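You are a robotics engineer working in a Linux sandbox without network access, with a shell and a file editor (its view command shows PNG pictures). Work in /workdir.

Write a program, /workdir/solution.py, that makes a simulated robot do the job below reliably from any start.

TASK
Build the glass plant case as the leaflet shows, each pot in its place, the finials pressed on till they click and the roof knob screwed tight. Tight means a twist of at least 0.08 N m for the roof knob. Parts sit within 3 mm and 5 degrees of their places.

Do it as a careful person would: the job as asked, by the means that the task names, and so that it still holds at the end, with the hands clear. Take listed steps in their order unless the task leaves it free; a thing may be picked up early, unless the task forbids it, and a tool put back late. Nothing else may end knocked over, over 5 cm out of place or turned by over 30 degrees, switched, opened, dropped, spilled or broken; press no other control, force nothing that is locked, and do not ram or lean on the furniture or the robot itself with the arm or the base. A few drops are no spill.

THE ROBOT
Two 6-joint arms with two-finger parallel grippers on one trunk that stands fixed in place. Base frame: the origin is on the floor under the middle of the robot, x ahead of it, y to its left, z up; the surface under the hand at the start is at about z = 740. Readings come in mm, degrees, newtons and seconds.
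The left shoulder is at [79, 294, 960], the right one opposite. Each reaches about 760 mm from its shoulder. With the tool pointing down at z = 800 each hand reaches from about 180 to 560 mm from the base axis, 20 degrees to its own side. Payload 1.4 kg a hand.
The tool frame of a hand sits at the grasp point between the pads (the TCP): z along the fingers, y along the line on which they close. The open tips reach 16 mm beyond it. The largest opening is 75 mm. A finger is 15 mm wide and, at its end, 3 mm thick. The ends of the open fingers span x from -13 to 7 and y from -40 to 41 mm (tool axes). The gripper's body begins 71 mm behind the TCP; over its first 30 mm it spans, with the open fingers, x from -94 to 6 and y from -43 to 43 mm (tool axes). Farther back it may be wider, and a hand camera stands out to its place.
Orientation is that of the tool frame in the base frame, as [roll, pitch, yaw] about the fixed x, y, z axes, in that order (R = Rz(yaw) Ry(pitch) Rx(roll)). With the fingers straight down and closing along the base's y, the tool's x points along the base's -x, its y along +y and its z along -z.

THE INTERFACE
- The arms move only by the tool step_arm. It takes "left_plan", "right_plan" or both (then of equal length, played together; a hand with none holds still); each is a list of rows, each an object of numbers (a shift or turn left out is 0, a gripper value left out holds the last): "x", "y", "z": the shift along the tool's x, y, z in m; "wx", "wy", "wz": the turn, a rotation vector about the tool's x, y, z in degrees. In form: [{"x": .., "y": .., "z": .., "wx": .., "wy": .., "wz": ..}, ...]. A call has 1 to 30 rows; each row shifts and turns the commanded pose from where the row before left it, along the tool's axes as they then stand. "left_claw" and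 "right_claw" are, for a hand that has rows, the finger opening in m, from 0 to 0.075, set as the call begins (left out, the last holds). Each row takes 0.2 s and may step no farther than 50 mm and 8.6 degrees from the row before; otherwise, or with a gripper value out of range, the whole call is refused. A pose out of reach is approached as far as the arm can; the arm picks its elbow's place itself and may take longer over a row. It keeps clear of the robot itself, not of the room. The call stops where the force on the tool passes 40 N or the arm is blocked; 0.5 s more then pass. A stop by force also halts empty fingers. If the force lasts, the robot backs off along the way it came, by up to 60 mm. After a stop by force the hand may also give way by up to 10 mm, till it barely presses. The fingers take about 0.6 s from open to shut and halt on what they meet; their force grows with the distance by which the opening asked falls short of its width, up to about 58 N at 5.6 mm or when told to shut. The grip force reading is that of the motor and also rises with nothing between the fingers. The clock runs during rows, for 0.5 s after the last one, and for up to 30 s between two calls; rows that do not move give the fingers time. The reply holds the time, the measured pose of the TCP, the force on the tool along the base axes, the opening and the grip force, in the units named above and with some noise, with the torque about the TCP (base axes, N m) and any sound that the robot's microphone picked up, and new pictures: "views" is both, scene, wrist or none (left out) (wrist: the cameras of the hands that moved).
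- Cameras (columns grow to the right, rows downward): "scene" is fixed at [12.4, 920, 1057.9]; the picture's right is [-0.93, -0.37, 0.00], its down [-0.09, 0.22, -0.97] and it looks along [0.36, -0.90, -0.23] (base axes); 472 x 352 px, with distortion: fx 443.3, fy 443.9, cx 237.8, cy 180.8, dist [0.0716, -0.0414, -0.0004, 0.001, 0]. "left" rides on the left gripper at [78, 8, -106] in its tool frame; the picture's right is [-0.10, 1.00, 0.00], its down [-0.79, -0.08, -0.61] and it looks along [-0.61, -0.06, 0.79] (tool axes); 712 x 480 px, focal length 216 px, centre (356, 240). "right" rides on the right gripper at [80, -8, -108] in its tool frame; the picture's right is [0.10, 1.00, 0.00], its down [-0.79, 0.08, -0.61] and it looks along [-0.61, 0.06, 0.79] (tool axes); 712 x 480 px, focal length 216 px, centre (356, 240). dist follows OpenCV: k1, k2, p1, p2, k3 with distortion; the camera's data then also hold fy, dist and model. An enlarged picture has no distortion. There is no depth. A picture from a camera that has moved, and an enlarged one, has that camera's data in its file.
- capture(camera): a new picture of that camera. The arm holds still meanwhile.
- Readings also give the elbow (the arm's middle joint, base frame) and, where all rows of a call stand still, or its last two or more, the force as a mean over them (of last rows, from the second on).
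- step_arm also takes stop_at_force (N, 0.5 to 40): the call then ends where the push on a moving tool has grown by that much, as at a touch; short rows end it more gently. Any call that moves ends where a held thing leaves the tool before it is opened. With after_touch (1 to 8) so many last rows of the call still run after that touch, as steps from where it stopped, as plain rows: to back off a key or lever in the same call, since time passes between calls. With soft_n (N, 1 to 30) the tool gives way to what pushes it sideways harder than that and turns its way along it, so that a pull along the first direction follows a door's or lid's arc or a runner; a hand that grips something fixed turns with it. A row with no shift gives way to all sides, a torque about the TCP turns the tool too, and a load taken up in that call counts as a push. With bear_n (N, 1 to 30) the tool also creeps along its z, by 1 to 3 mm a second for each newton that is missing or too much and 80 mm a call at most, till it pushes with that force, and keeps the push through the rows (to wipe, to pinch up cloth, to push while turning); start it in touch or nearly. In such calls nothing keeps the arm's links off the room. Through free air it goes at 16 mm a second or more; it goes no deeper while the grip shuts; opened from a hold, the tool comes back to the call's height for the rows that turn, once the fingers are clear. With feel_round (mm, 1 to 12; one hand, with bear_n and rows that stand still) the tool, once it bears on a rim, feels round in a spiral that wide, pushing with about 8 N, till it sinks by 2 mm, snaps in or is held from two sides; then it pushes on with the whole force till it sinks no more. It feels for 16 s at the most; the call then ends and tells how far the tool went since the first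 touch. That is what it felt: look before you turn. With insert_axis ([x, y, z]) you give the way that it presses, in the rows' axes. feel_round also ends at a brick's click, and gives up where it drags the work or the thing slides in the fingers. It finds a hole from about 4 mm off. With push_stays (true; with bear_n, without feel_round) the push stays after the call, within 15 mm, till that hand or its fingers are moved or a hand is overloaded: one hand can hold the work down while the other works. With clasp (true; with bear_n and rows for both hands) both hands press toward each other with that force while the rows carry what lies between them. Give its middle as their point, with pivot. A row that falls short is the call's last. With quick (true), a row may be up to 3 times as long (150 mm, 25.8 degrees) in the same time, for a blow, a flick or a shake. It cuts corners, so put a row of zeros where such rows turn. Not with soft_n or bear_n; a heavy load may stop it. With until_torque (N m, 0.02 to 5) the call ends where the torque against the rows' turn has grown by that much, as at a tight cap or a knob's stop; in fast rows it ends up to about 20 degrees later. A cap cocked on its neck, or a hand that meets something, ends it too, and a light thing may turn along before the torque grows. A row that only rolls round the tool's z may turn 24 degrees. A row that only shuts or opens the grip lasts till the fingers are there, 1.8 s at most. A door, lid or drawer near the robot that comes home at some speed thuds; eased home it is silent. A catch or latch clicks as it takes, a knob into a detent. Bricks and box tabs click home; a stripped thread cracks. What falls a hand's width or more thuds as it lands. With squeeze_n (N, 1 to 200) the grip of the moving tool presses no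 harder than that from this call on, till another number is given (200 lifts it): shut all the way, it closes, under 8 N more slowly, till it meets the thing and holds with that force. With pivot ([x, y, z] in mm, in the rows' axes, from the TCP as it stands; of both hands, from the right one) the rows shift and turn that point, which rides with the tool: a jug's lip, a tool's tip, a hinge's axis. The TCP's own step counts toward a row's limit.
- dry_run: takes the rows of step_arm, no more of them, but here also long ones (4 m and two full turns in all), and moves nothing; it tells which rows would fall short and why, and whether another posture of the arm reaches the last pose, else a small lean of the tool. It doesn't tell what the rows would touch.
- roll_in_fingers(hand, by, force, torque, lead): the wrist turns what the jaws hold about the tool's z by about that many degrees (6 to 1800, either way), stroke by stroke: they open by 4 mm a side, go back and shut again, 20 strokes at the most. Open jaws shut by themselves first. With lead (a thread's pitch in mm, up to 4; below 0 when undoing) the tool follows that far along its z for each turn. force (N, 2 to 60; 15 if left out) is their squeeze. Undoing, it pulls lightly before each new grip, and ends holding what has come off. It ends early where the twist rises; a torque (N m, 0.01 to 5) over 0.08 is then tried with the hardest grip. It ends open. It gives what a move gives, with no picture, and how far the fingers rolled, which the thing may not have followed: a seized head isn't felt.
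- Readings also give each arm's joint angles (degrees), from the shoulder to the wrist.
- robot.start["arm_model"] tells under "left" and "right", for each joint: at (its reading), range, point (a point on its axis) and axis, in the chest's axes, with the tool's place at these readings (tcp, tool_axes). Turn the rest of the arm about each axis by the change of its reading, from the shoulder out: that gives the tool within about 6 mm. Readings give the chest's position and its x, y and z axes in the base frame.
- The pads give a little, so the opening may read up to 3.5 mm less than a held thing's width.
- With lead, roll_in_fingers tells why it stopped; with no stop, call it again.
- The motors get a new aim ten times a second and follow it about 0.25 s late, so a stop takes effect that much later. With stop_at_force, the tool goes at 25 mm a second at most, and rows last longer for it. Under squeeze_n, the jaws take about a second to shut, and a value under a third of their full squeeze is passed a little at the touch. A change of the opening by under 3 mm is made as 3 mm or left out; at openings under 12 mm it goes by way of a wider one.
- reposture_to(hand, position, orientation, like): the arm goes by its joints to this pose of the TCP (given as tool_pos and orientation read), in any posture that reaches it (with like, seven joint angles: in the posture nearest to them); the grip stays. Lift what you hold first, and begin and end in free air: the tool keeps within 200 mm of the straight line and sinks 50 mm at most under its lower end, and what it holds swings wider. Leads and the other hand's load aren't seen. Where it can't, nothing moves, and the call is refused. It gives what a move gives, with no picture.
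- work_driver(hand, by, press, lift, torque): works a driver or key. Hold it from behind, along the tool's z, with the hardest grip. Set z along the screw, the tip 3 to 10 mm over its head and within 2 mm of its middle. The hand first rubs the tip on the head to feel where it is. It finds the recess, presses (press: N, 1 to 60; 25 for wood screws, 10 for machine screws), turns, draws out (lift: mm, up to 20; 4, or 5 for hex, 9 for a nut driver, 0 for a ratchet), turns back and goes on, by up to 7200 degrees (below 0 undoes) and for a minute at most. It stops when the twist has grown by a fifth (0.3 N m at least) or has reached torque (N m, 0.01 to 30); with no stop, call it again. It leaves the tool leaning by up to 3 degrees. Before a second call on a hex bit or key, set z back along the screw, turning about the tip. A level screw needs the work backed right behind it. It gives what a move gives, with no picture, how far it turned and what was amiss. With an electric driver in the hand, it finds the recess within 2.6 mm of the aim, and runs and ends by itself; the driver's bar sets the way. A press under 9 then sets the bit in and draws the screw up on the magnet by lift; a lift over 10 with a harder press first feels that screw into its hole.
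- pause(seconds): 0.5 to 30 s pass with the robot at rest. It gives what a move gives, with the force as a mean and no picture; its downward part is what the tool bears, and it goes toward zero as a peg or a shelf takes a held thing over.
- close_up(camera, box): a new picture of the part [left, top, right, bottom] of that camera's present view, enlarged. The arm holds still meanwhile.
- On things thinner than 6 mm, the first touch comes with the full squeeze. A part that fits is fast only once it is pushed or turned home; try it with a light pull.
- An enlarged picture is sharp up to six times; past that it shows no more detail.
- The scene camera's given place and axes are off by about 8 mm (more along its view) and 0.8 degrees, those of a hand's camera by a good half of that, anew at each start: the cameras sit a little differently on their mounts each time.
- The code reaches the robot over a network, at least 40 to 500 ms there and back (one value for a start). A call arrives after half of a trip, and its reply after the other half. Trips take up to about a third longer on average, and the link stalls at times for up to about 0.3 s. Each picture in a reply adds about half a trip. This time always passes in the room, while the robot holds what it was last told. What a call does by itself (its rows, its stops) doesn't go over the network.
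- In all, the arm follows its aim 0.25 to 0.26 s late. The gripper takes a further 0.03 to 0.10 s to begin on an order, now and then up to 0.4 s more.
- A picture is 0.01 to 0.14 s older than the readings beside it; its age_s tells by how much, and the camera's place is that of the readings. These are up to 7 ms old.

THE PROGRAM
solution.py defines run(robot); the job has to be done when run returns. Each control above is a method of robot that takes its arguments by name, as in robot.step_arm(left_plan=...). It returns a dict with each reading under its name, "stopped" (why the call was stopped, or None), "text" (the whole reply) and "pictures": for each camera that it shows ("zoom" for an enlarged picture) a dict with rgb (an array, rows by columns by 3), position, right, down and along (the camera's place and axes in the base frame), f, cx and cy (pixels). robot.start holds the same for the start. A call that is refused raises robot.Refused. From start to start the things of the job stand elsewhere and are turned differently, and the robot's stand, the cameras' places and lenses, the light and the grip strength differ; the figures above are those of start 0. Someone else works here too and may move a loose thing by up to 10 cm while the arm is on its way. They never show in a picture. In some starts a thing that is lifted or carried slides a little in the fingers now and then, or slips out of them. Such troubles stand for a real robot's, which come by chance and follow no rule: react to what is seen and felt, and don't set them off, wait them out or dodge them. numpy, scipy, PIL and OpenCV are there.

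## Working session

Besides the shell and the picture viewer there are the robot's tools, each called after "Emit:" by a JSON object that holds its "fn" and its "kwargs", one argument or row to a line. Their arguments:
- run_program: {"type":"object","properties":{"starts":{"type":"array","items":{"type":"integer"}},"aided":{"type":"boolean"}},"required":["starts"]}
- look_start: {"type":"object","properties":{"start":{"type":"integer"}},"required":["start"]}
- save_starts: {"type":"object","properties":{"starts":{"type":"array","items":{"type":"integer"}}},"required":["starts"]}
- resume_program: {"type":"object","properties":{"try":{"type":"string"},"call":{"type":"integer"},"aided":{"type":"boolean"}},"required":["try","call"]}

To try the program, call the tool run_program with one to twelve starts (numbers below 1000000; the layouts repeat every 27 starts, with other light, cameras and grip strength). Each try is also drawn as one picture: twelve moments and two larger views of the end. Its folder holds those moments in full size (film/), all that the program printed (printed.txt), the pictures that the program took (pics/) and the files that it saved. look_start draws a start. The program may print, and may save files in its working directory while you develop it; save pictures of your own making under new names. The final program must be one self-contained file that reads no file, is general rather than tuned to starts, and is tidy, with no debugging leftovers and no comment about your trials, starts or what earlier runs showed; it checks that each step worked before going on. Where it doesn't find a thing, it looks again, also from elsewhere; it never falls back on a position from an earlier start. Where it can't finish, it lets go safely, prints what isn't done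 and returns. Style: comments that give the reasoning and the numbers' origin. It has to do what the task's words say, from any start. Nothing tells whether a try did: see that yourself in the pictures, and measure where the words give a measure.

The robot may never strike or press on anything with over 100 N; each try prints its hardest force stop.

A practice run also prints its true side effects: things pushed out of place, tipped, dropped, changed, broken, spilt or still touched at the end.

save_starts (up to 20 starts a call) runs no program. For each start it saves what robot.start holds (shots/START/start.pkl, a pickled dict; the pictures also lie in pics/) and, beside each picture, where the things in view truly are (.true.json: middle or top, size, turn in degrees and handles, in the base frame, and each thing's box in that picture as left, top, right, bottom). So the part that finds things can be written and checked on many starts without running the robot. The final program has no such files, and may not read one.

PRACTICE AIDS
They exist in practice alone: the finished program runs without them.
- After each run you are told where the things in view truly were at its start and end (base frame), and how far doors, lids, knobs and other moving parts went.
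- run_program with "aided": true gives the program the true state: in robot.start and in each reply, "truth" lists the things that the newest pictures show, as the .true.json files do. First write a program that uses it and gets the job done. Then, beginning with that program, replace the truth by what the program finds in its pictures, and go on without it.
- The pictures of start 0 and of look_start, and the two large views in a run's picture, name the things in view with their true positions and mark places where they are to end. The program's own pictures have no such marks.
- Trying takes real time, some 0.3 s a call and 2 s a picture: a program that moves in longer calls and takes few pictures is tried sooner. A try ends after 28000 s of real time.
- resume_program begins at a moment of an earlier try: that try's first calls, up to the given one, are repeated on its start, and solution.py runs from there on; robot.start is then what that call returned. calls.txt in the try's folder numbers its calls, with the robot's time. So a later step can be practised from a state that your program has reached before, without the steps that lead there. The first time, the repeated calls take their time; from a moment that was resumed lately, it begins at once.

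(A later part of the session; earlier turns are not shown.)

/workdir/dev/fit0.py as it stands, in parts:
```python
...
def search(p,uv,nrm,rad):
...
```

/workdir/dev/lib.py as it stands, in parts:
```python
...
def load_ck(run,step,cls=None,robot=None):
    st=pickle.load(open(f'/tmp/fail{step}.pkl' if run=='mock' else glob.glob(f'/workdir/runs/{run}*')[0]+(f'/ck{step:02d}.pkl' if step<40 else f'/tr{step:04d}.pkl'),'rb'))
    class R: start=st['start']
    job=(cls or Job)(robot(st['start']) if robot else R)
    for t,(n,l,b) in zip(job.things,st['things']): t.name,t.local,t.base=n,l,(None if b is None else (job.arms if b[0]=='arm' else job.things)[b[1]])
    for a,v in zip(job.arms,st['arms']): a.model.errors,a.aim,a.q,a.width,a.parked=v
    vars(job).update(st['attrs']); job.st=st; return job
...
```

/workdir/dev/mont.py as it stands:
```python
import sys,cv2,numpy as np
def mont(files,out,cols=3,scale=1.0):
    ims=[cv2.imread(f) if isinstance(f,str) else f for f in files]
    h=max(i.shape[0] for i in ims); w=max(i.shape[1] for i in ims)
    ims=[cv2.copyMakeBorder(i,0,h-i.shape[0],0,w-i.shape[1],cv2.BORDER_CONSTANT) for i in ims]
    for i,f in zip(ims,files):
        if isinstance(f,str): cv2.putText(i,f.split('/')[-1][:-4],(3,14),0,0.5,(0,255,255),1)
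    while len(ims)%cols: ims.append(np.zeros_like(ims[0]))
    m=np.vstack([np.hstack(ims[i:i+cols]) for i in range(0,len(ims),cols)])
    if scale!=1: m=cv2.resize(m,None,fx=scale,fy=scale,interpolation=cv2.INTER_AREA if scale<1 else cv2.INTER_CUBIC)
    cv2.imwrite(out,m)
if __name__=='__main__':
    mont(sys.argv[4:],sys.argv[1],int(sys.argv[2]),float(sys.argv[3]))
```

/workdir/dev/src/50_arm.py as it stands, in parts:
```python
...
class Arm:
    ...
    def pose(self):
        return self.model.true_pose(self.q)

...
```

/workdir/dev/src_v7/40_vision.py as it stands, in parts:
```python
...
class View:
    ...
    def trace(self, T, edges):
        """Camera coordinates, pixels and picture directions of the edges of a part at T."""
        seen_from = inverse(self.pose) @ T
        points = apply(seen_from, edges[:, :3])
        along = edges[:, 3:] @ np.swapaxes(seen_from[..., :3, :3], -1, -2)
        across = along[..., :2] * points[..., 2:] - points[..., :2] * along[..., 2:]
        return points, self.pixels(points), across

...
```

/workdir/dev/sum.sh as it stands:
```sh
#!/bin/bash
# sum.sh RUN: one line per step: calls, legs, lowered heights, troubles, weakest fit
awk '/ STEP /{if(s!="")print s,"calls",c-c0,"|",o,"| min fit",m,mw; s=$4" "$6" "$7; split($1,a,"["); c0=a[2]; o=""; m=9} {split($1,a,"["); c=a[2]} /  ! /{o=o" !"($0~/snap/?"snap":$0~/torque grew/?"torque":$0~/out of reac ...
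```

```bash
cd /workdir/dev; cat src/35_kinds.py; cat lib.py; cat calls.py
```

```text
def pinches(point, below, tilts, headings=(0,)):
    """Tool poses that pinch a point, with the lowest corner of the fingertips `below` mm under it."""
    heading, tilt = combinations(headings, tilts)
    t = np.radians(tilt)
    return pointing(point, heading, tilt, back=15.5 - (below - 6.2 * np.abs(np.sin(t))) / np.cos(t))


class Kind:
    """How things of one shape are found and held.

    fold:    how many times the shape repeats round its z
    width:   what is between the fingers
    back:    from how far off the fingers come, to start clear of it
    grips:   tool poses in its frame with which it can be set in its place
    rough:   further grips, only good for bringing it to a better spot or for turning it
    stances: how it may lie on the table, the usual way first
    """

    def __init__(self, shape, fold, width=0, back=0, grips=(), rough=(), stances=(np.eye(4),), brass=False):
        self.shape, self.fold, self.width, self.back = shape, fold, width, back
        self.spins = turn(Z_AXIS, np.arange(fold) * 360 / fold)
        self.exact = sum(map(len, grips))
        self.grips = np.concatenate([np.zeros((0, 4, 4)), *grips, *rough])
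        self.openings = max(width, 6) + np.where(np.arange(len(self.grips)) < self.exact, 14, 28)
        slant = np.abs(self.grips[:, 2, 1])  # of the line on which the fingers close, to its z
        self.level, self.askew = slant < 0.25, (slant >= 0.25) & (slant < 0.85)
        self.stances, self.brass = stances, brass

    @property
    def sparse(self):
        """The same with fewer ways to hold it, for quick estimates."""
        other = copy.copy(self)
        other.spins, other.grips = thinned(self.spins, 12), self.grips[:self.exact]
        other.level, other.askew = self.level[:self.exact], self.askew[:self.exact]
        return other


def lying(shape, height, lean=90):
    """The stance of a thing on its side, with its top towards +x and its origin at this height."""
    return shift(-shape.middle[2], 0, height) @ turn(Y_AXIS, lean)


def toppled_grips(stance, z, below, tilts=(-31, -15, 0, 20, 35, 46, 52), headings=(0, 180)):
    """Grips at a point of the axis of a thing that has fallen over. A hand that leans far towards
    its foot can stand it up; the others can lay it down in a better direction for that."""
    return inverse(stance) @ pinches(place_of(stance, (0, 0, z)), below, tilts, headings)


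ASKEW = np.add.outer((0, 180), (0, 25, -25, 50, -50)).ravel()  # headings along a lying thing and askew to it


def finial_kind():
    """A finial lies on its side and ends upright, so the hand's two tilts add up to a right angle.
    It is held at the top of its collar, which keeps the fingertips off the frame."""
    shape = turned_shape([(7.3, 0), (7.3, 12.9), (4.5, 16), (6.4, 20.1), (6.2, 21.7), (1, 29)])
    stance = lying(shape, 7.3)
    collar, middle = apply(stance, [(0, 0, 11.5), (0, 0, 7)])
    grips = [pinches(collar, 5.3, (0, -15, -31)), pinches(collar, 5.3, (45, 50), (180,))]
    tilts = (-30, -15, 0, 20, 35, 46, 52)
    rough = [pinches(middle, 5, tilts, ASKEW)]
    # End on, the pads must cover its point with their lowest corner.
    rough += [turn(Z_AXIS, heading) @ shift(x=0.08 * np.array(tilts)) @ pinches((0, 0, 7.3), 5.5, tilts)
              for heading in (72, 90, 108, 252, 270, 288)]
    grips, rough = ([inverse(stance) @ grip for grip in some] for some in (grips, rough))
    grips.append(pinches((0, 0, 10), 6.5, (-15, 0, 15, 30)))
    return Kind(shape, 24, 14.6, 30, grips, rough, (stance, np.eye(4)), brass=True)


def pot_kind():
    shape = pot_shape()
    fallen = lying(shape, 13.5, 79.6)  # on its foot's edge and its rim's
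    return Kind(shape, 24, 38, 52, [pinches((0, 0, 33.5), 7, (-15, 0, 15, 30))],
                [pinches((0, 0, 33.5), 8, (40, 48, 54, 59)), toppled_grips(fallen, 31, 10, headings=ASKEW)], (np.eye(4), fallen))


def post_kind():
    """With its camera over a post the hand could not see the post's foot, so it leans little that way."""
    shape = post_shape()
    fallen = lying(shape, 8)
    grips = [pointing((0, 0, 112), 0, (-12, 0, 12, 24, 36, 46, 56)), toppled_grips(fallen, 112, 5.5, (-31,), (0,))]
    rough = [toppled_grips(fallen, z, 5.5, (-15, 0, 25, 46), ASKEW) for z in (35, 105)]
    return Kind(shape, 4, 16, 62, grips, rough, (fallen,))


def knob_kind():
    shape = turned_shape([(7, 0), (7, 9), (12.9, 13.3), (12.9, 22.4), (11.5, 24.5), (1, 29.3)])
    fallen = lying(shape, 12.9)
    rough = [pinches((0, 0, 18), 8, (0, 47, 52, 55)), toppled_grips(fallen, 17, 8, headings=range(0, 360, 15))]
    return Kind(shape, 24, 26, 32, [pinches((0, 0, 18), 8, (15, 30, 40))], rough, (np.eye(4), fallen), brass=True)


TILTS = (-30, -15, 0, 15, 30, 44)  # beyond these, the camera or the wrist would touch the table
PLINTH = Kind(plinth_shape(), 2, 26.9, 24,
              [pinches((x, 59.5, 17), 7, TILTS[1:5], (0, 180)) for x in range(-56, 57, 14)]
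              + [pinches((84.5, y, 17), 7, TILTS[1:5], (90, 270)) for y in range(-32, 33, 16)])
GRID = Kind(grid_shape(), 2, 5.6, 30, [pinches((0, y, 27), 10, np.arange(-30, 46, 7.5), (90,)) for y in (0, -6)])
# A pane is held deep, since the arm can't point down far out when it is high up. At other tilts
# than these, the fingers or the camera would meet a post.
LONG_PANE = Kind(pane_shape(75.5), 2, 3, 62, [pointing((-4, 0, 74), 0, (13, 19, 25, 30))])
SHORT_PANE = Kind(pane_shape(50.5), 2, 3, 62, [pointing((-4, 0, 74), 0, (23, 27))])
FRAME = Kind(frame_shape(), 2, 24.1, 22,
             [pinches((0, 55, 5), 3.5, TILTS, (0, 180)), pinches((80, 0, 5), 3.5, TILTS, (90, 270))])
ROOF = Kind(roof_shape(), 2, 20, 34, [pinches((0, 0, 56), 6, TILTS, (0, 90))],
            [pinches((0, 0, 56), 6, (52, 58, 63), (0, 45, 90, 135))])
FINIAL, KNOB, POT, POST = finial_kind(), knob_kind(), pot_kind(), post_kind()
STAND, RACK = Kind(stand_shape(), 2), Kind(rack_shape(), 1)
EASEL = Kind(easel_shape(), 1)

# Shares of red, green and blue in the pictures.
BRASS = (0.51, 0.37, 0.12)
POT_COLOURS = {"orange": (0.58, 0.28, 0.14), "blue": (0.19, 0.32, 0.49),
               "yellow": (0.50, 0.39, 0.11), "white": (0.35, 0.34, 0.31)}
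import os,glob
os.environ.setdefault('OMP_NUM_THREADS','1'); os.environ.setdefault('OPENBLAS_NUM_THREADS','1')
import pickle,sys,time
sys.path.insert(0,'/workdir/dev')
for f in sorted(glob.glob('/workdir/dev/src/[0-8]*.py')): exec(compile(open(f).read(),f,'exec'))
from mont import mont
np.set_printoptions(precision=2,suppress=True,linewidth=200)
def load_ck(run,step,cls=None,robot=None):
    st=pickle.load(open(f'/tmp/fail{step}.pkl' if run=='mock' else glob.glob(f'/workdir/runs/{run}*')[0]+(f'/ck{step:02d}.pkl' if step<40 else f'/tr{step:04d}.pkl'),'rb'))
    class R: start=st['start']
    job=(cls or Job)(robot(st['start']) if robot else R)
    for t,(n,l,b) in zip(job.things,st['things']): t.name,t.local,t.base=n,l,(None if b is None else (job.arms if b[0]=='arm' else job.things)[b[1]])
    for a,v in zip(job.arms,st['arms']): a.model.errors,a.aim,a.q,a.width,a.parked=v
    vars(job).update(st['attrs']); job.st=st; return job
def plan_picture(job,name='/tmp/plan.png',extra=()):
    img=np.full((700,1300,3),255,np.uint8); px=lambda p:np.int32(np.c_[650-p[:,1],830-p[:,0]])
    cv2.polylines(img,[px(job.mat)],True,(0,160,0))
    for t,T,c in [(t,t.pose,(0,0,0)) for t in job.things if not t.lost]+list(extra):
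        p=px(apply(T,t.shape.hull)); cv2.polylines(img,[cv2.convexHull(p)],True,c); cv2.putText(img,t.name[:6],tuple(p.mean(0).astype(int)-(20,0)),0,.4,(200,0,0))
    cv2.imwrite(name,img)
import json
def view_of(run,call,job,hand,width=50):
    d=glob.glob(f'/workdir/runs/{run}*')[0]; calls=[int(l.split()[0]) for l in open(d+'/calls.txt') if 'close_up' in l]
    files=sorted(glob.glob(d+'/pics/*_zoom.png'),key=lambda f:int(os.path.basename(f).split('_')[0])); d=files[calls.index(call)-len(calls)][:-4]
    p=json.load(open(d+'.json')); p['rgb']=np.ascontiguousarray(cv2.imread(d+'.png')[:,:,::-1])
    arm=job.arms[hand=='right']; arm.q=arm.kin.joints_for(camera_pose(p)@inverse(arm.model.given_mount))
    return View(p,arm.pose@arm.model.mount(),hand_solids(width)@inverse(arm.pose))
def drawn(view,shape,T,reach=2):
    img=np.ascontiguousarray(view.rgb[:,:,::-1]); E=visible_edges(shape,T,view)
    if len(E):
        px,n,_=edge_slopes(view,T,E); o,f=view.edge_offsets(px,n,reach)
        for (u,v),ok in zip(px,f&(abs(o)<1.1)): cv2.circle(img,(int(round(u*8)),int(round(v*8))),7,(255,0,255) if ok else (255,255,0),-1,cv2.LINE_AA,3)
    return img
"""calls.py RUN cols scale call... : montage of the pictures of these calls (a-b = all in range)"""
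import sys,glob,os,cv2,numpy as np
d=glob.glob(f'/workdir/runs/{sys.argv[1]}*')[0]; calls=[int(l.split()[0]) for l in open(d+'/calls.txt') if 'close_up' in l]
files=sorted(glob.glob(d+'/pics/*_zoom.png'),key=lambda f:int(os.path.basename(f).split('_')[0])); cols,sc=int(sys.argv[2]),float(sys.argv[3]); I=[]
for a in sys.argv[4:]:
    lo,hi=map(int,(a+'-'+a).split('-')[:2])
    for c in calls:
        if lo<=c<=hi:
            im=cv2.resize(cv2.imread(files[calls.index(c)-len(calls)]),(int(712*sc),int(480*sc)),interpolation=cv2.INTER_AREA); cv2.putText(im,str(c),(3,14),0,.5,(0,255,255)); I.append(im)
I+=[I[0]*0]*(-len(I)%cols); cv2.imwrite('/tmp/m.png',np.vstack([np.hstack(I[i:i+cols]) for i in range(0,len(I),cols)]))
```

```bash
cd /workdir; sed -n 528,538p runs/059_start82/calls.txt | tr '\n' ';'; echo; sed -n 625,635p runs/059_start88/calls.txt | tr '\n' ';'; echo; sed -n 92,101p runs/059_start82/calls.txt | tr '\n' ';'; cat runs/059_start82/printed.txt | head -3; cd dev; cat > /tmp/a.py <<'E'
from lib import *
for run,c in(('059_start82',535),('059_start88',632),('059_start82',99)):
    job=load_ck(run,c)
    for a in job.arms:
        if not a.parked: print(a.hand,a.pose[:3,3],a.q,a.width,[ (t.name,t.local[:3,3]) for t in job.things if t.base is a])
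E
cp /tmp/a.py a_.py; ./py a_.py; python3 calls.py 059_start82 2 0.9 528 530 538 540
```

```text
528 1049.0 s close_up;529 1052.1 s step_arm;530 1052.7 s close_up;531 1054.9 s step_arm;532 1056.4 s step_arm;533 1058.5 s step_arm;534 1066.0 s step_arm;535 1068.3 s step_arm;536 1070.6 s step_arm;537 1072.9 s step_arm;538 1073.5 s close_up;
625 1122.6 s close_up;626 1126.0 s step_arm;627 1126.3 s close_up;628 1128.2 s step_arm;629 1129.5 s step_arm;630 1130.7 s step_arm;631 1132.6 s step_arm;632 1134.5 s step_arm;633 1136.5 s step_arm;634 1139.4 s step_arm;635 1139.8 s close_up;
92 202.5 s close_up;93 204.7 s step_arm;94 205.2 s close_up;95 207.5 s step_arm;96 209.0 s step_arm;97 210.5 s step_arm;98 212.6 s step_arm;99 219.6 s step_arm;100 222.3 s step_arm;101 224.5 s step_arm;step 21 the finials call 823 line 2520, in fit_finial
    finial, pin = self.fit_next(self.finials, self.pins)
                  ~~~~~~~~~~~~~^^^^^^^^^^^^^^^^^^^^^^^^^
left [423.75 168.63 927.09] [ -1.96  24.71 105.59  48.02  44.77  89.89] 0.0 [('finial', array([-6.77,  0.  , 23.03]))]
left [ 326.98 -286.35  919.84] [ 66.88  52.32  54.88  20.98  83.23 -41.61] 0.0 [('finial', array([-6.35,  0.  , 24.07]))]
right [ 325.63 -339.36  771.83] [ -6.49  26.51 125.02  30.11  88.34 -19.09] 0.0 [('finial', array([11.22, -0.  , 10.42]))]
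```

View /tmp/m.png

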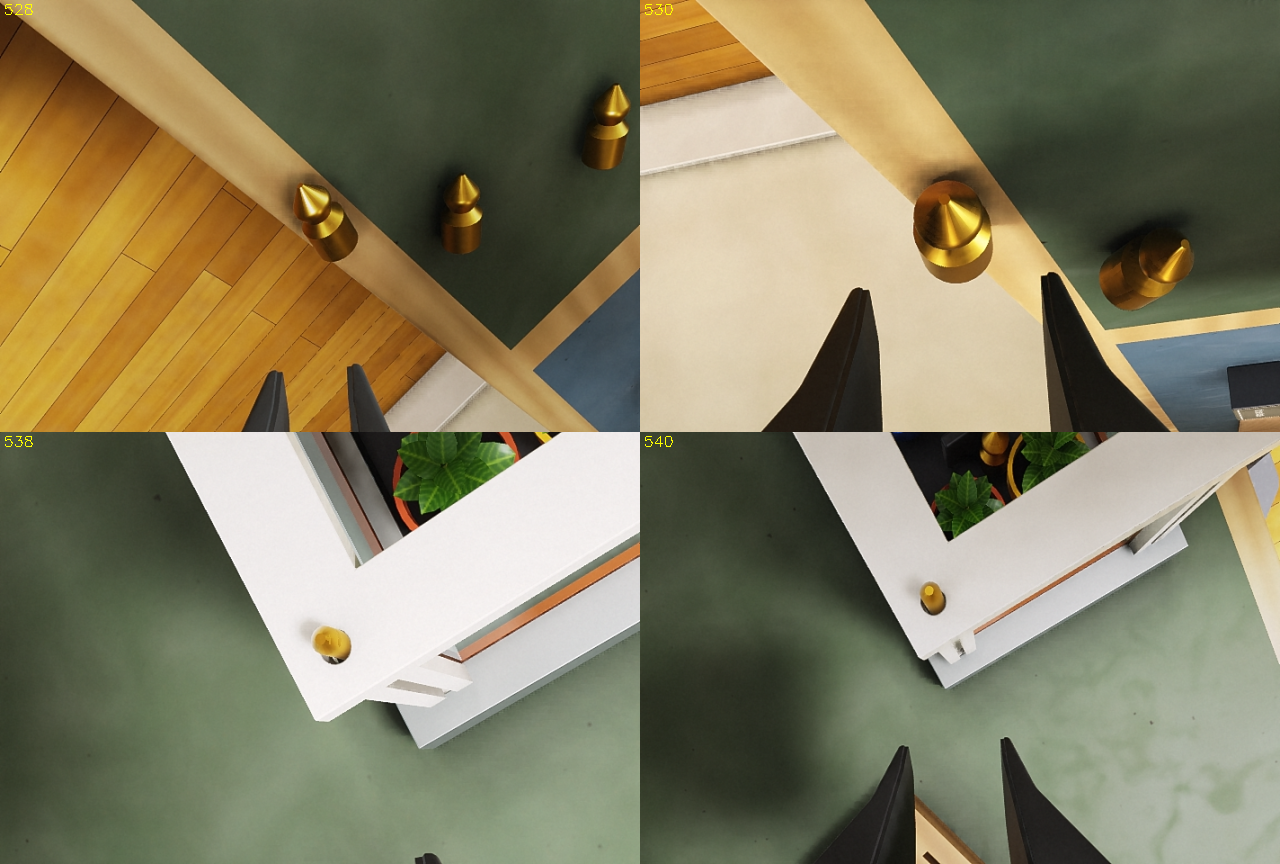

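```bash
cd /workdir; cat > dev/held.py <<'E'
import sys,re,glob,numpy as np
for d in sys.argv[1:]:
  for f in sorted(glob.glob(f'/workdir/runs/{d}*/trace.txt')):
    out=[];last=None;fresh=False
    for l in open(f):
        if ' leg ' in l: fresh=True; lean=re.findall(r'lean (\d+)',l)
        m=re.search(r'\[(\d+) .*fit#\d+ (\w+)\(held\) sh ([\d.]+) n \d+ su [\d.]+ d \[(.*?)\]',l)
        if m and fresh:
            v=np.array(m[4].split(),float); fresh=False
            if m[2]=='finial' or np.linalg.norm(v[:3])>3: out.append('%s%s:%s[%.1f,%.1f|%.0f]%s'%(m[2][:3],m[1],lean[0],np.hypot(*v[:2]),v[2],np.linalg.norm(v[3:]),'' if float(m[3])>.6 else '?'))
        if 'lost its load' in l: out.append('LOST'+l.split()[0])
    print(f.split('/')[-2],' '.join(out))
E
python3 dev/held.py 059 053 052 049 | cut -c1-420
```

```text
059_start81 
059_start82 LOST[99 fin111:0[1.1,1.9|1] LOST[535 fin628:35[0.7,0.5|0] fin644:50[0.9,-1.0|2] fin671:50[0.3,-0.9|3] fin700:15[0.3,-0.3|1]
059_start83 pos205:12[3.0,-0.5|2] fin507:0[0.1,0.2|0] fin527:50[0.5,-0.1|3] fin556:31[0.1,0.3|1] fin583:0[0.6,0.1|0] fin603:50[0.9,0.4|3] fin635:50[0.5,-2.3|4]
059_start84 LOST[160 fra416:0[2.2,-5.3|1] fin435:30[1.1,0.8|2] fin458:15[0.2,-0.6|1] fin485:0[1.0,1.1|1] fin499:31[0.9,-0.1|1] fin527:0[0.8,0.9|1] fin541:31[0.5,1.2|0] fin570:50[0.7,-1.9|2] roo598:15[1.7,-5.0|0]
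059_start85 
059_start86 
059_start87 
059_start88 fin478:20[0.8,1.8|1] fin492:0[0.0,0.0|0]? fin497:29[0.3,1.1|1] fin512:31[0.4,0.4|0] fin545:0[1.0,0.5|1] fin561:45[0.2,0.6|0] fin591:45[0.3,0.2|1] fin618:0[0.9,0.8|1] LOST[632
059_start89 fin437:0[0.2,0.3|1] fin452:31[0.5,1.3|1] fin482:15[1.0,-1.2|0] fin510:15[0.0,0.0|0]? fin515:15[0.0,0.0|0]? fin519:15[0.6,0.5|1] fin533:31[1.9,0.7|1]? fin569:50[0.1,-0.5|1]
059_start90 gri106:15[0.8,-4.4|1] fin485:0[0.3,0.7|1] fin500:15[0.0,-1.2|0] fin533:45[0.1,0.7|0] fin563:45[1.2,0.6|1] fin590:46[0.6,2.3|1] fin608:50[1.2,0.0|3]
059_start91 
059_start92 fin447:15[0.2,0.1|0] fin477:15[1.2,-0.1|0] fin509:50[1.8,-0.0|4] fin538:0[0.4,1.1|1] fin555:45[1.8,-1.2|0]
053_start40 fin497:50[0.6,-1.1|3] fin523:0[1.2,2.1|1] fin539:50[0.5,-2.3|2] fin573:15[0.4,0.1|1] fin600:35[0.2,-0.4|0] fin617:50[0.6,-0.7|2]
053_start50 pos198:24[2.3,2.0|1] fin444:15[0.3,2.4|0] fin459:31[0.7,0.1|0]? fin487:15[0.4,-0.6|1] fin514:0[0.7,0.7|1] fin529:31[0.6,0.8|1] fin558:0[0.4,1.0|1] fin579:20[1.1,0.2|1] fin597:50[0.6,-0.5|2]
053_start51 pos272:12[3.5,0.3|2] fin458:31[0.4,0.5|0] fin485:15[0.4,0.5|0] fin506:50[1.7,-0.6|3] fin531:0[1.0,1.2|1] fin546:50[0.5,-2.2|1] fin570:35[0.1,-0.3|1] fin585:50[0.9,0.3|4]
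053_start52 fin434:0[0.2,0.7|1] fin453:50[0.7,-1.7|3] fin484:15[0.5,0.6|1] fin509:20[0.3,0.3|0] fin528:50[1.2,0.0|3] fin561:46[0.8,-0.4|2]? fin578:45[2.2,-0.5|0]
053_start56 
053_start72 fin199:15[0.3,1.7|1] pos218:59[0.9,-3.1|0] fra435:30[0.4,-4.6|1] fin460:15[0.5,0.4|1] fin493:31[0.3,0.0|1] fin524:20[0.5,0.9|0] fin543:50[1.8,0.7|3] fin569:0[1.2,1.0|1] fin583:45[0.2,-0.4|0]
052_start44 fin425:0[0.4,0.1|0] fin445:50[1.4,-1.8|1] fin479:15[1.0,1.1|1] fin496:50[0.5,-1.4|2] fin524:15[1.8,-2.1|1] fin552:50[0.3,-0.7|1]
052_start47 gri99:8[0.5,-3.8|1] fin434:31[0.2,0.1|1] fin465:50[0.3,0.5|0] fin489:20[0.3,1.1|0] fin503:15[0.0,0.0|0]? fin508:15[0.1,-0.4|0] fin524:45[0.6,-0.2|0] fin550:35[2.5,2.1|2] fin569:50[0.9,-1.7|1]
049_start29 pan466:23[3.0,0.4|1] fin518:0[0.2,0.2|1] fin535:50[0.6,-0.3|2] fin561:31[0.9,0.5|1] fin587:0[0.6,1.6|0] fin603:50[0.9,-0.0|3] fin629:50[0.6,-1.7|2]
```

```bash
cd /workdir; sed -n '/^\[15[0-9] /,/^\[19[0-9] /p' runs/059_start84/trace.txt | cut -c1-210 | head -30; sed -n 153,162p runs/059_start84/calls.txt | tr '\n' ';'; echo; for r in 83 84 89 90 92; do echo $r; dev/sum.sh 059_start$r | grep "\[\|!" | grep -v "!snap | " | cut -c1-200; done; grep -l "left the tool" runs/*/trace.txt
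```

```text
[153 1051s]    fit#20 white pot(held) sh 0.26 n 49 su 0.9 d [-0.54 -0.09 -0.15 -0.18  0.01 -0.  ] sd [0.33 0.14 0.77 0.32 0.25 0.6 ]
[153 1051s]    fit#21 white pot(held) sh 0.85 n 165 su 4.1 d [  2.7   -2.12 -12.37  -3.07  -2.66  -0.  ] sd [0.17 0.07 0.49 0.14 0.15 1.8 ]
[153 1052s]    fit#22 plinth sh 0.99 n 241 su 0.9 d [0.01 0.88 0.12 0.1  0.24 0.09] sd [0.05 0.05 0.09 0.12 0.1  0.05]
[156 1056s]    fit#23 white pot(held) sh 0.86 n 176 su 0.4 d [-0.1  -0.04 -0.37 -0.01 -0.14 -0.  ] sd [0.15 0.06 0.41 0.11 0.12 0.6 ]
[156 1056s]    fit#24 plinth sh 0.99 n 233 su 1.1 d [-0.5   1.1   0.42  0.21  0.31  0.12] sd [0.05 0.06 0.1  0.13 0.11 0.05]
[160 1062s]   TROUBLE the left hand lost its load
[163 1067s]   look [305. -44. 765.]
[163 1067s]     judge white pot 0.89 [305.38 -43.95 747.19] [0.33 0.34 0.33]
[163 1067s]  leg white pot left from [303. -46. 789.] lean 15 to [303. -46. 789.] lean 15 plinth
[165 1069s]   look [328.  -9. 752.]
[165 1070s]     judge plinth 1.00 [328.85  -7.9  739.92] [0.33 0.33 0.33]
[167 1072s]    fit#25 white pot sh 0.83 n 62 su 0.7 d [-0.8   0.04  0.74 -0.08  0.36 -0.  ] sd [0.35 0.32 0.35 0.5  0.56 1.12]
[171 1078s]    fit#26 white pot(lifted) sh 0.79 n 64 su 0.4 d [-0.25 -0.03 -0.13  0.28 -0.08  0.  ] sd [0.19 0.17 0.52 0.23 0.3  0.6 ]
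[171 1078s]    fit#27 white pot(lifted) sh 0.99 n 88 su 1.1 d [-1.48  0.29  1.02  0.19  0.16 -0.06] sd [0.1  0.11 0.26 0.19 0.18 0.08]
[171 1078s]    fit#28 white pot(lifted) sh 0.52 n 46 su 4.2 d [  4.95   4.48 -13.83   0.23  -0.69   0.01] sd [0.68 0.79 2.02 1.23 1.08 0.36]
[174 1083s]    fit#29 white pot(held) sh 0.78 n 125 su 0.6 d [-0.28  0.01 -0.03  0.33  0.04  0.  ] sd [0.16 0.13 0.38 0.18 0.25 0.6 ]
[174 1083s]    fit#30 plinth sh 1.00 n 254 su 1.4 d [-1.99 -0.46  0.46  0.2   0.15 -0.2 ] sd [0.06 0.05 0.09 0.15 0.11 0.04]
[178 1091s]   lowered h -0.6 lag 6.0 F [-1.7  0.9  7.9]
[181 1096s]    fit#31 white pot(seated) sh 0.77 n 58 su 1.2 d [ 0.08 -0.44  0.78 -0.1   0.38  0.01] sd [0.32 0.34 0.34 0.51 0.51 0.72]
[181 1096s] STEP 7 the posts
[181 1096s] STEP 8 the posts
[181 1096s]  leg post right from [ 433. -362.  857.] lean 24 to [387.  70. 859.] lean 24 plinth
[184 1105s]   look [ 500. -378.  751.]
[184 1105s]     judge post stand 0.87 [ 499.27 -380.07  742.1 ] [0.33 0.33 0.33]
[186 1108s]    fit#32 post sh 0.97 n 171 su 1.4 d [-0.41 -0.99  2.08 -0.44 -0.2  -0.12] sd [0.35 0.16 0.57 0.08 0.25 0.53]
[191 1117s]    fit#33 post(lifted) sh 0.93 n 150 su 0.3 d [ 0.42  0.01 -0.34  0.02 -0.27 -0.01] sd [0.37 0.14 0.32 0.07 0.3  0.5 ]
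153 303.1 s close_up;154 305.1 s step_arm;155 305.6 s close_up;156 306.3 s close_up;157 308.1 s step_arm;158 309.7 s step_arm;159 311.4 s step_arm;160 313.0 s step_arm;161 315.4 s step_arm;162 317.3 s step_arm;
83
23 knob calls 70 | L -0.4 !reach !torque | min fit 0.71 frame
84
6 white pot calls 39 | L [ the left hand lost its load] L -0.6 | min fit 0.26 pot(held)
23 knob calls 85 | L -1.6 !reach !reach [ the fingers could not get round the knob] !torque | min fit 0.83 knob(held)
89
23 knob calls 67 | L -1.6 !reach !torque | min fit 0.69 frame
90
23 knob calls 74 | L -0.6 !torque | min fit 0.77 frame
92
22 roof calls 29 | L [ the roof is not where it was expected] L L -0.1 | min fit 0.05 roof
23 knob calls 71 | L -2.2 !torque | min fit 0.75 frame
runs/028_start0/trace.txt
runs/040_start53/trace.txt
runs/047_start49/trace.txt
runs/059_start82/trace.txt
runs/059_start88/trace.txt
```

```bash
cd /workdir/dev; sed -n 1,200p src/30_parts.py; grep -n "def pointing" -A14 src/10_geom.py
```

```text
# ---------------------------------------------------------------------------------------------
# The parts and the hand. Sizes were measured in close-up pictures. A part's origin is the middle
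# of its foot, with z up and x along its long side.
# ---------------------------------------------------------------------------------------------

TABLE = 740.0


class Shape:
    """Edges to see a thing by, and solids to keep clear of; `opaque` are those that hide edges.
    `turned` and `rods` are rounded pieces, whose outline depends on the eye."""

    def __init__(self, edges, solids, turned=None, opaque=None, rods=None):
        self.edges = np.vstack([np.zeros((0, 6)), *edges])
        self.solids = np.array(solids)
        self.opaque = self.solids if opaque is None else np.reshape(opaque, (-1, PLANES, 4))
        self.turned, self.rods = turned, rods
        points = np.vstack([self.edges[:, :3], turned.rims[:, :3]]) if turned else self.edges[:, :3]
        low, high = points.min(0), points.max(0)
        self.middle = (low + high) / 2
        self.bounds = box(*np.transpose([low - 1, high + 1]).ravel())
        self.filling = combinations(*(np.linspace(a, b, 2 + int((b - a) / 20)) for a, b in zip(low, high))).T
        self.radius = norm(points - self.middle, axis=1).max()
        self.hull = points[np.unique((points / 8).round(), axis=0, return_index=True)[1]]

    def edges_from(self, eye):
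        """The edges that face the eye. The solids are shrunk, since the edges lie on them."""
        edges = np.vstack([self.edges] + [piece.outline(eye) for piece in (self.turned, self.rods) if piece])
        return edges[~hidden(self.opaque, eye, edges[:, :3], -0.12)]


class Group:
    """Several shapes, each at its pose, that are looked for as one."""

    def __init__(self, members):
        self.members = members
        self.opaque = np.concatenate([shape.opaque @ inverse(T) for shape, T in members])

    def edges_from(self, eye):
        edges = np.vstack([moved_edges(T, shape.edges_from(place_of(inverse(T), eye)))
                           for shape, T in self.members])
        return edges[~hidden(self.opaque, eye, edges[:, :3], -0.12)] if self.members[1:] else edges


def slab_edges(half_x, half_y, z0, z1):
    return [rectangle(half_x, half_y, z1), rectangle(half_x, half_y, z0, 8),
            uprights(half_x, half_y, z0, z1)]


SOCKETS = [(80 * a, 55 * b) for a, b in CORNERS]
GRID_HOLES = [(36 * a, 22 * b) for a, b in CORNERS]


def plinth_shape():
    edges = slab_edges(98, 73, 0, 24) + [rectangle(71.2, 46.1, 24), rectangle(71.2, 46.1, 6, 7)]
    edges += [rectangle(6.26, 6.26, 24, 2.5, x, y) for x, y in SOCKETS]
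    return Shape(edges, walls(98, 73, 71.2, 46.1, 0, 24) + [block(98, 73, 0, 6)])


def grid_shape():
    edges = [rectangle(69.5, 44.5, 14), rectangle(69.5, 44.5, 11, 10), rectangle(2.8, 16, 36, 3),
             uprights(2.8, 16, 14, 36)] + [circle(17, 14, 24, x, y) for x, y in GRID_HOLES]
    return Shape(edges, [block(69.5, 44.5, 11, 14), block(2.8, 16, 14, 36)])


def pot_shape():
    """The plant's leaves spread as wide as the rim and hide the inside."""
    body = [cone(14, 0, 17.4, 28.9), cone(19, 28.9, 19, 38.5)]
    return Shape([circle(19, 38.5, 40), circle(16.8, 38.5, 30)], body + [cone(15, 38, 15, 66)],
                 Turned([(0, 0), (12.4, 0), (14, 1.6), (17.4, 28.9), (19, 28.9), (19, 38.5)], 1.6),
                 opaque=body + [cone(17, 44, 14, 56)])


def post_shape():
    edges = [uprights(8, 8, 17, 127), uprights(6, 6, 2, 17, 3), rectangle(6, 6, 0, 3)]
    opaque = [block(4, 4, 17, 127), block(6, 6, 0, 17), cone(2.95, 127, 2.95, 145)]
    for a, b in CORNERS:
        edges += [line((8 * a, 1.95 * b, 17), (8 * a, 1.95 * b, 120), 8),
                  line((1.95 * a, 8 * b, 17), (1.95 * a, 8 * b, 120), 8),
                  rectangle(2.3, 2.3, 127, 1.5, 5.7 * a, 5.7 * b),
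                  line((8 * a, 1.95 * b, 17), (8 * a, 8 * b, 17), 1.5),
                  line((1.95 * a, 8 * b, 17), (8 * a, 8 * b, 17), 1.5)]
        opaque += [box(1.95 * a, 8 * a, 1.95 * b, 8 * b, 17, 120),
                   box(3.4 * a, 8 * a, 3.4 * b, 8 * b, 120, 127)]
    return Shape(edges, [block(8, 8, 0, 127), block(3, 3, 127, 148)],
                 Turned([(2.95, 127), (2.95, 145), (1.2, 148), (0, 148)]), opaque)


def pane_shape(half):
    inner = half - 4.5  # the glass has a red-brown border
    edges = [rectangle(half, 1.5, 108, 3), rectangle(half, 1.5, 0, 6), uprights(half, 1.5, 0, 108),
             uprights(inner, 1.5, 4.5, 103.5, 6)]
    edges += [line((-inner, y, z), (inner, y, z), 6) for y in (1.5, -1.5) for z in (4.5, 103.5)]
    # In the hand a pane is seen edge on, and only its corners tell where it is in its own plane.
    edges += [line((x, -1.4, z), (x, 1.4, z), 0.35) for x in (half, -half) for z in (0, 108)]
    border = [block(half, 1.5, 103.5, 108), block(half, 1.5, 0, 4.5)]
    border += [box(s * half, s * inner, -1.5, 1.5, 0, 108) for s in (1, -1)]
    return Shape(edges, [block(half, 1.5, 0, 108)], opaque=border)


def frame_shape():
    edges = slab_edges(92, 67, 0, 10) + [rectangle(67.9, 42.9, 10), rectangle(67.9, 42.9, 0, 8)]
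    return Shape(edges + [circle(3.5, 10, 12, x, y) for x, y in SOCKETS],
                 walls(92, 67, 67.9, 42.9, 0, 10))


def roof_shape():
    edges = [rectangle(72, 47, 10, 7), rectangle(72, 47, 7, 12), rectangle(63, 38, 10),
             rectangle(10, 10, 62.5, 2), uprights(9.8, 9.8, 49, 62.5, 2), circle(2.05, 70.2, 16)]
    rim, hub = walls(72, 47, 63, 38, 7, 10), block(9.8, 9.8, 45, 62.5)
    ribs = [((60.4 * a, 38.2 * b, 14.5), (13 * a, 11.8 * b, 44.5)) for a, b in CORNERS]
    slopes = np.array([[38, 0, 56, -3120], [-38, 0, 56, -3120], [0, 38, 31, -1890], [0, -38, 31, -1890],
                       [0, 0, -1, 0], [0, 0, 1, -47], [1, 0, 0, -72], [-1, 0, 0, -72],
                       [0, 1, 0, -47], [0, -1, 0, -47]], float)
    glass = solid(slopes / norm(slopes[:, :3], axis=1, keepdims=True))
    return Shape(edges, [block(72, 47, 7, 10), glass, hub, block(3, 3, 62, 70)],
                 Turned([(2.8, 62.5), (2.8, 68.9), (2.05, 70.2), (0, 70.2)]),
                 rim + [bar(*rib, 1.4) for rib in ribs] + [hub], Rods([line(*rib) for rib in ribs], 2.25))


def turned_shape(profile):
    solids = [cone(*a, *b) for a, b in zip(profile, profile[1:]) if a[1] < b[1]]
    return Shape([], solids, Turned([(0, 0), *profile, (0, profile[-1][1])], 1.0))


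SLOTS = (-54, -18, 18, 54)  # in the rack: two for the short panes, then two for the long ones


def rack_shape():
    slots = [rectangle(52.5 if y < 0 else 77.5, 2.1, 25, y=y) for y in SLOTS]
    return Shape(slab_edges(86, 70, 0, 25) + slots, [block(86, 70, 0, 25)])


def stand_shape():
    return Shape(slab_edges(90, 30, 0, 22), [block(90, 30, 0, 22)])


def easel_shape():
    """The leaflet's board, which leans back by 30 degrees."""
    edges = [line((0, -210, 3), (0, 210, 3), 14)] + [line((0, y, 3), (75, y, 133)) for y in (210, -210)]
    body = solid([[-0.866, 0, 0.5, -1.5], [0, 1, 0, -210], [0, -1, 0, -210], [0, 0, 1, -265],
                  [1, 0, 0, -190], [0, 0, -1, 0]])
    return Shape(edges, [body])


# Cross-sections of a finger from its tip back: z, x of its back, thickness. Its front is at x = 6.3.
FINGER = np.array([(15.5, -6, 2.8), (-12, -28, 7.6), (-42, -58, 20), (-62, -90, 30), (-73, -90, 30)])


def finger_shape(width):
    """The fingers' edges that the hand's own camera sees, in the tool frame."""
    edges = np.vstack([line((6.2, 2.66, 14.7), (6.2, 7.52, -12.2), 1.7),
                       line((6.2, 7.52, -12.2), (6.2, 20.06, -42), 2.5),
                       line((6.2, 0.05, 14.7), (-5.8, 0.05, 15), 1.3),
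                       line((-5.8, 0.05, 15), (-28, 0.38, -12), 2.5),
                       line((6.2, 0.3, 14.7), (6.2, 2.6, 14.7), 0.7)])
    edges[:, 1] += width / 2
    return Shape([edges, edges * [1, -1, 1, 1, -1, 1]], [], opaque=[])


def hand_solids(width):
    """What the hand hides from its own camera."""
    solids = [box(-94, 8, -50, 50, -101, -71), block(30, 30, -200, -100, x=-44)]
    for (z0, x0, u0), (z1, x1, u1) in zip(FINGER, FINGER[1:]):
        back, thick = (x1 - x0) / (z1 - z0), (u1 - u0) / (z1 - z0)
        for s in (1, -1):
            planes = np.array([[1, 0, 0, -6.3], [-1, 0, back, x0 - back * z0], [0, -s, 0, width / 2],
                               [0, s, -thick, thick * z0 - u0 - width / 2], [0, 0, 1, -z0], [0, 0, -1, z1]])
            solids.append(solid(planes / norm(planes[:, :3], axis=1, keepdims=True)))
    return np.array(solids)


@functools.cache
def hand_spheres(width, camera):
    """Rows (x, y, z, radius) that fill the fingers, the gripper's body, the wrist and the camera.
    They grow away from the fingertips, by what a turn of 2 degrees would move them."""
    rows, z = [], 14.0
    while z > -70:
        back, thick = (np.interp(-z, -FINGER[:, 0], FINGER[:, k]) for k in (1, 2))
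        r = thick / 2
        for x in np.linspace(6.3 - r, back + r, int((6.3 - back) / max(1.5 * r, 3)) + 1):
            rows += [(x, s * (width / 2 + r), z, r) for s in (1, -1)]
        z -= max(1.4 * r, 3)
    rows += [(x, y, -86, 16) for x in np.linspace(-80, -8, 5) for y in np.linspace(-40, 40, 5)]
    rows += [(-88, y, -60, 12) for y in (-30, -10, 10, 30)]  # the fingers' heels
    rows += [(-44, 0, z, 36) for z in (-120, -150, -180)] + [(-85, 0, -135, 25)]
    rows += [(camera[0] + 6, camera[1], camera[2] - 8, 16)]
    rows = np.array(rows + [(x, camera[1], -125, 10) for x in (0, 18, 36, 54)])
    rows[:, 3] += 0.035 * np.hypot(rows[:, 0], rows[:, 2] - 10)
    return rows
98:def pointing(point, heading=0.0, tilt=0.0, side=0.0, back=0.0):
99-    """The tool, `back` mm short of a point: upright with its camera behind it as seen along the
100-    heading, then with its tips swung ahead by `tilt` and to the left by `side`."""
101-    return (shift(*point) @ turn(Z_AXIS, heading) @ turn(Y_AXIS, np.negative(tilt)) @ turn(X_AXIS, side)
102-            @ turn(Y_AXIS, 180) @ shift(z=np.negative(back)))
103-
104-
105-# A convex solid is a list of planes (nx, ny, nz, d) with n . p + d < 0 inside. All solids have
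106-# the same number of planes, padded by repeats, so that many can be tested at once.
107-PLANES = 10
108-
109-
110-def solid(planes):
111-    return np.resize(np.asarray(planes, float), (PLANES, 4))
112-
```

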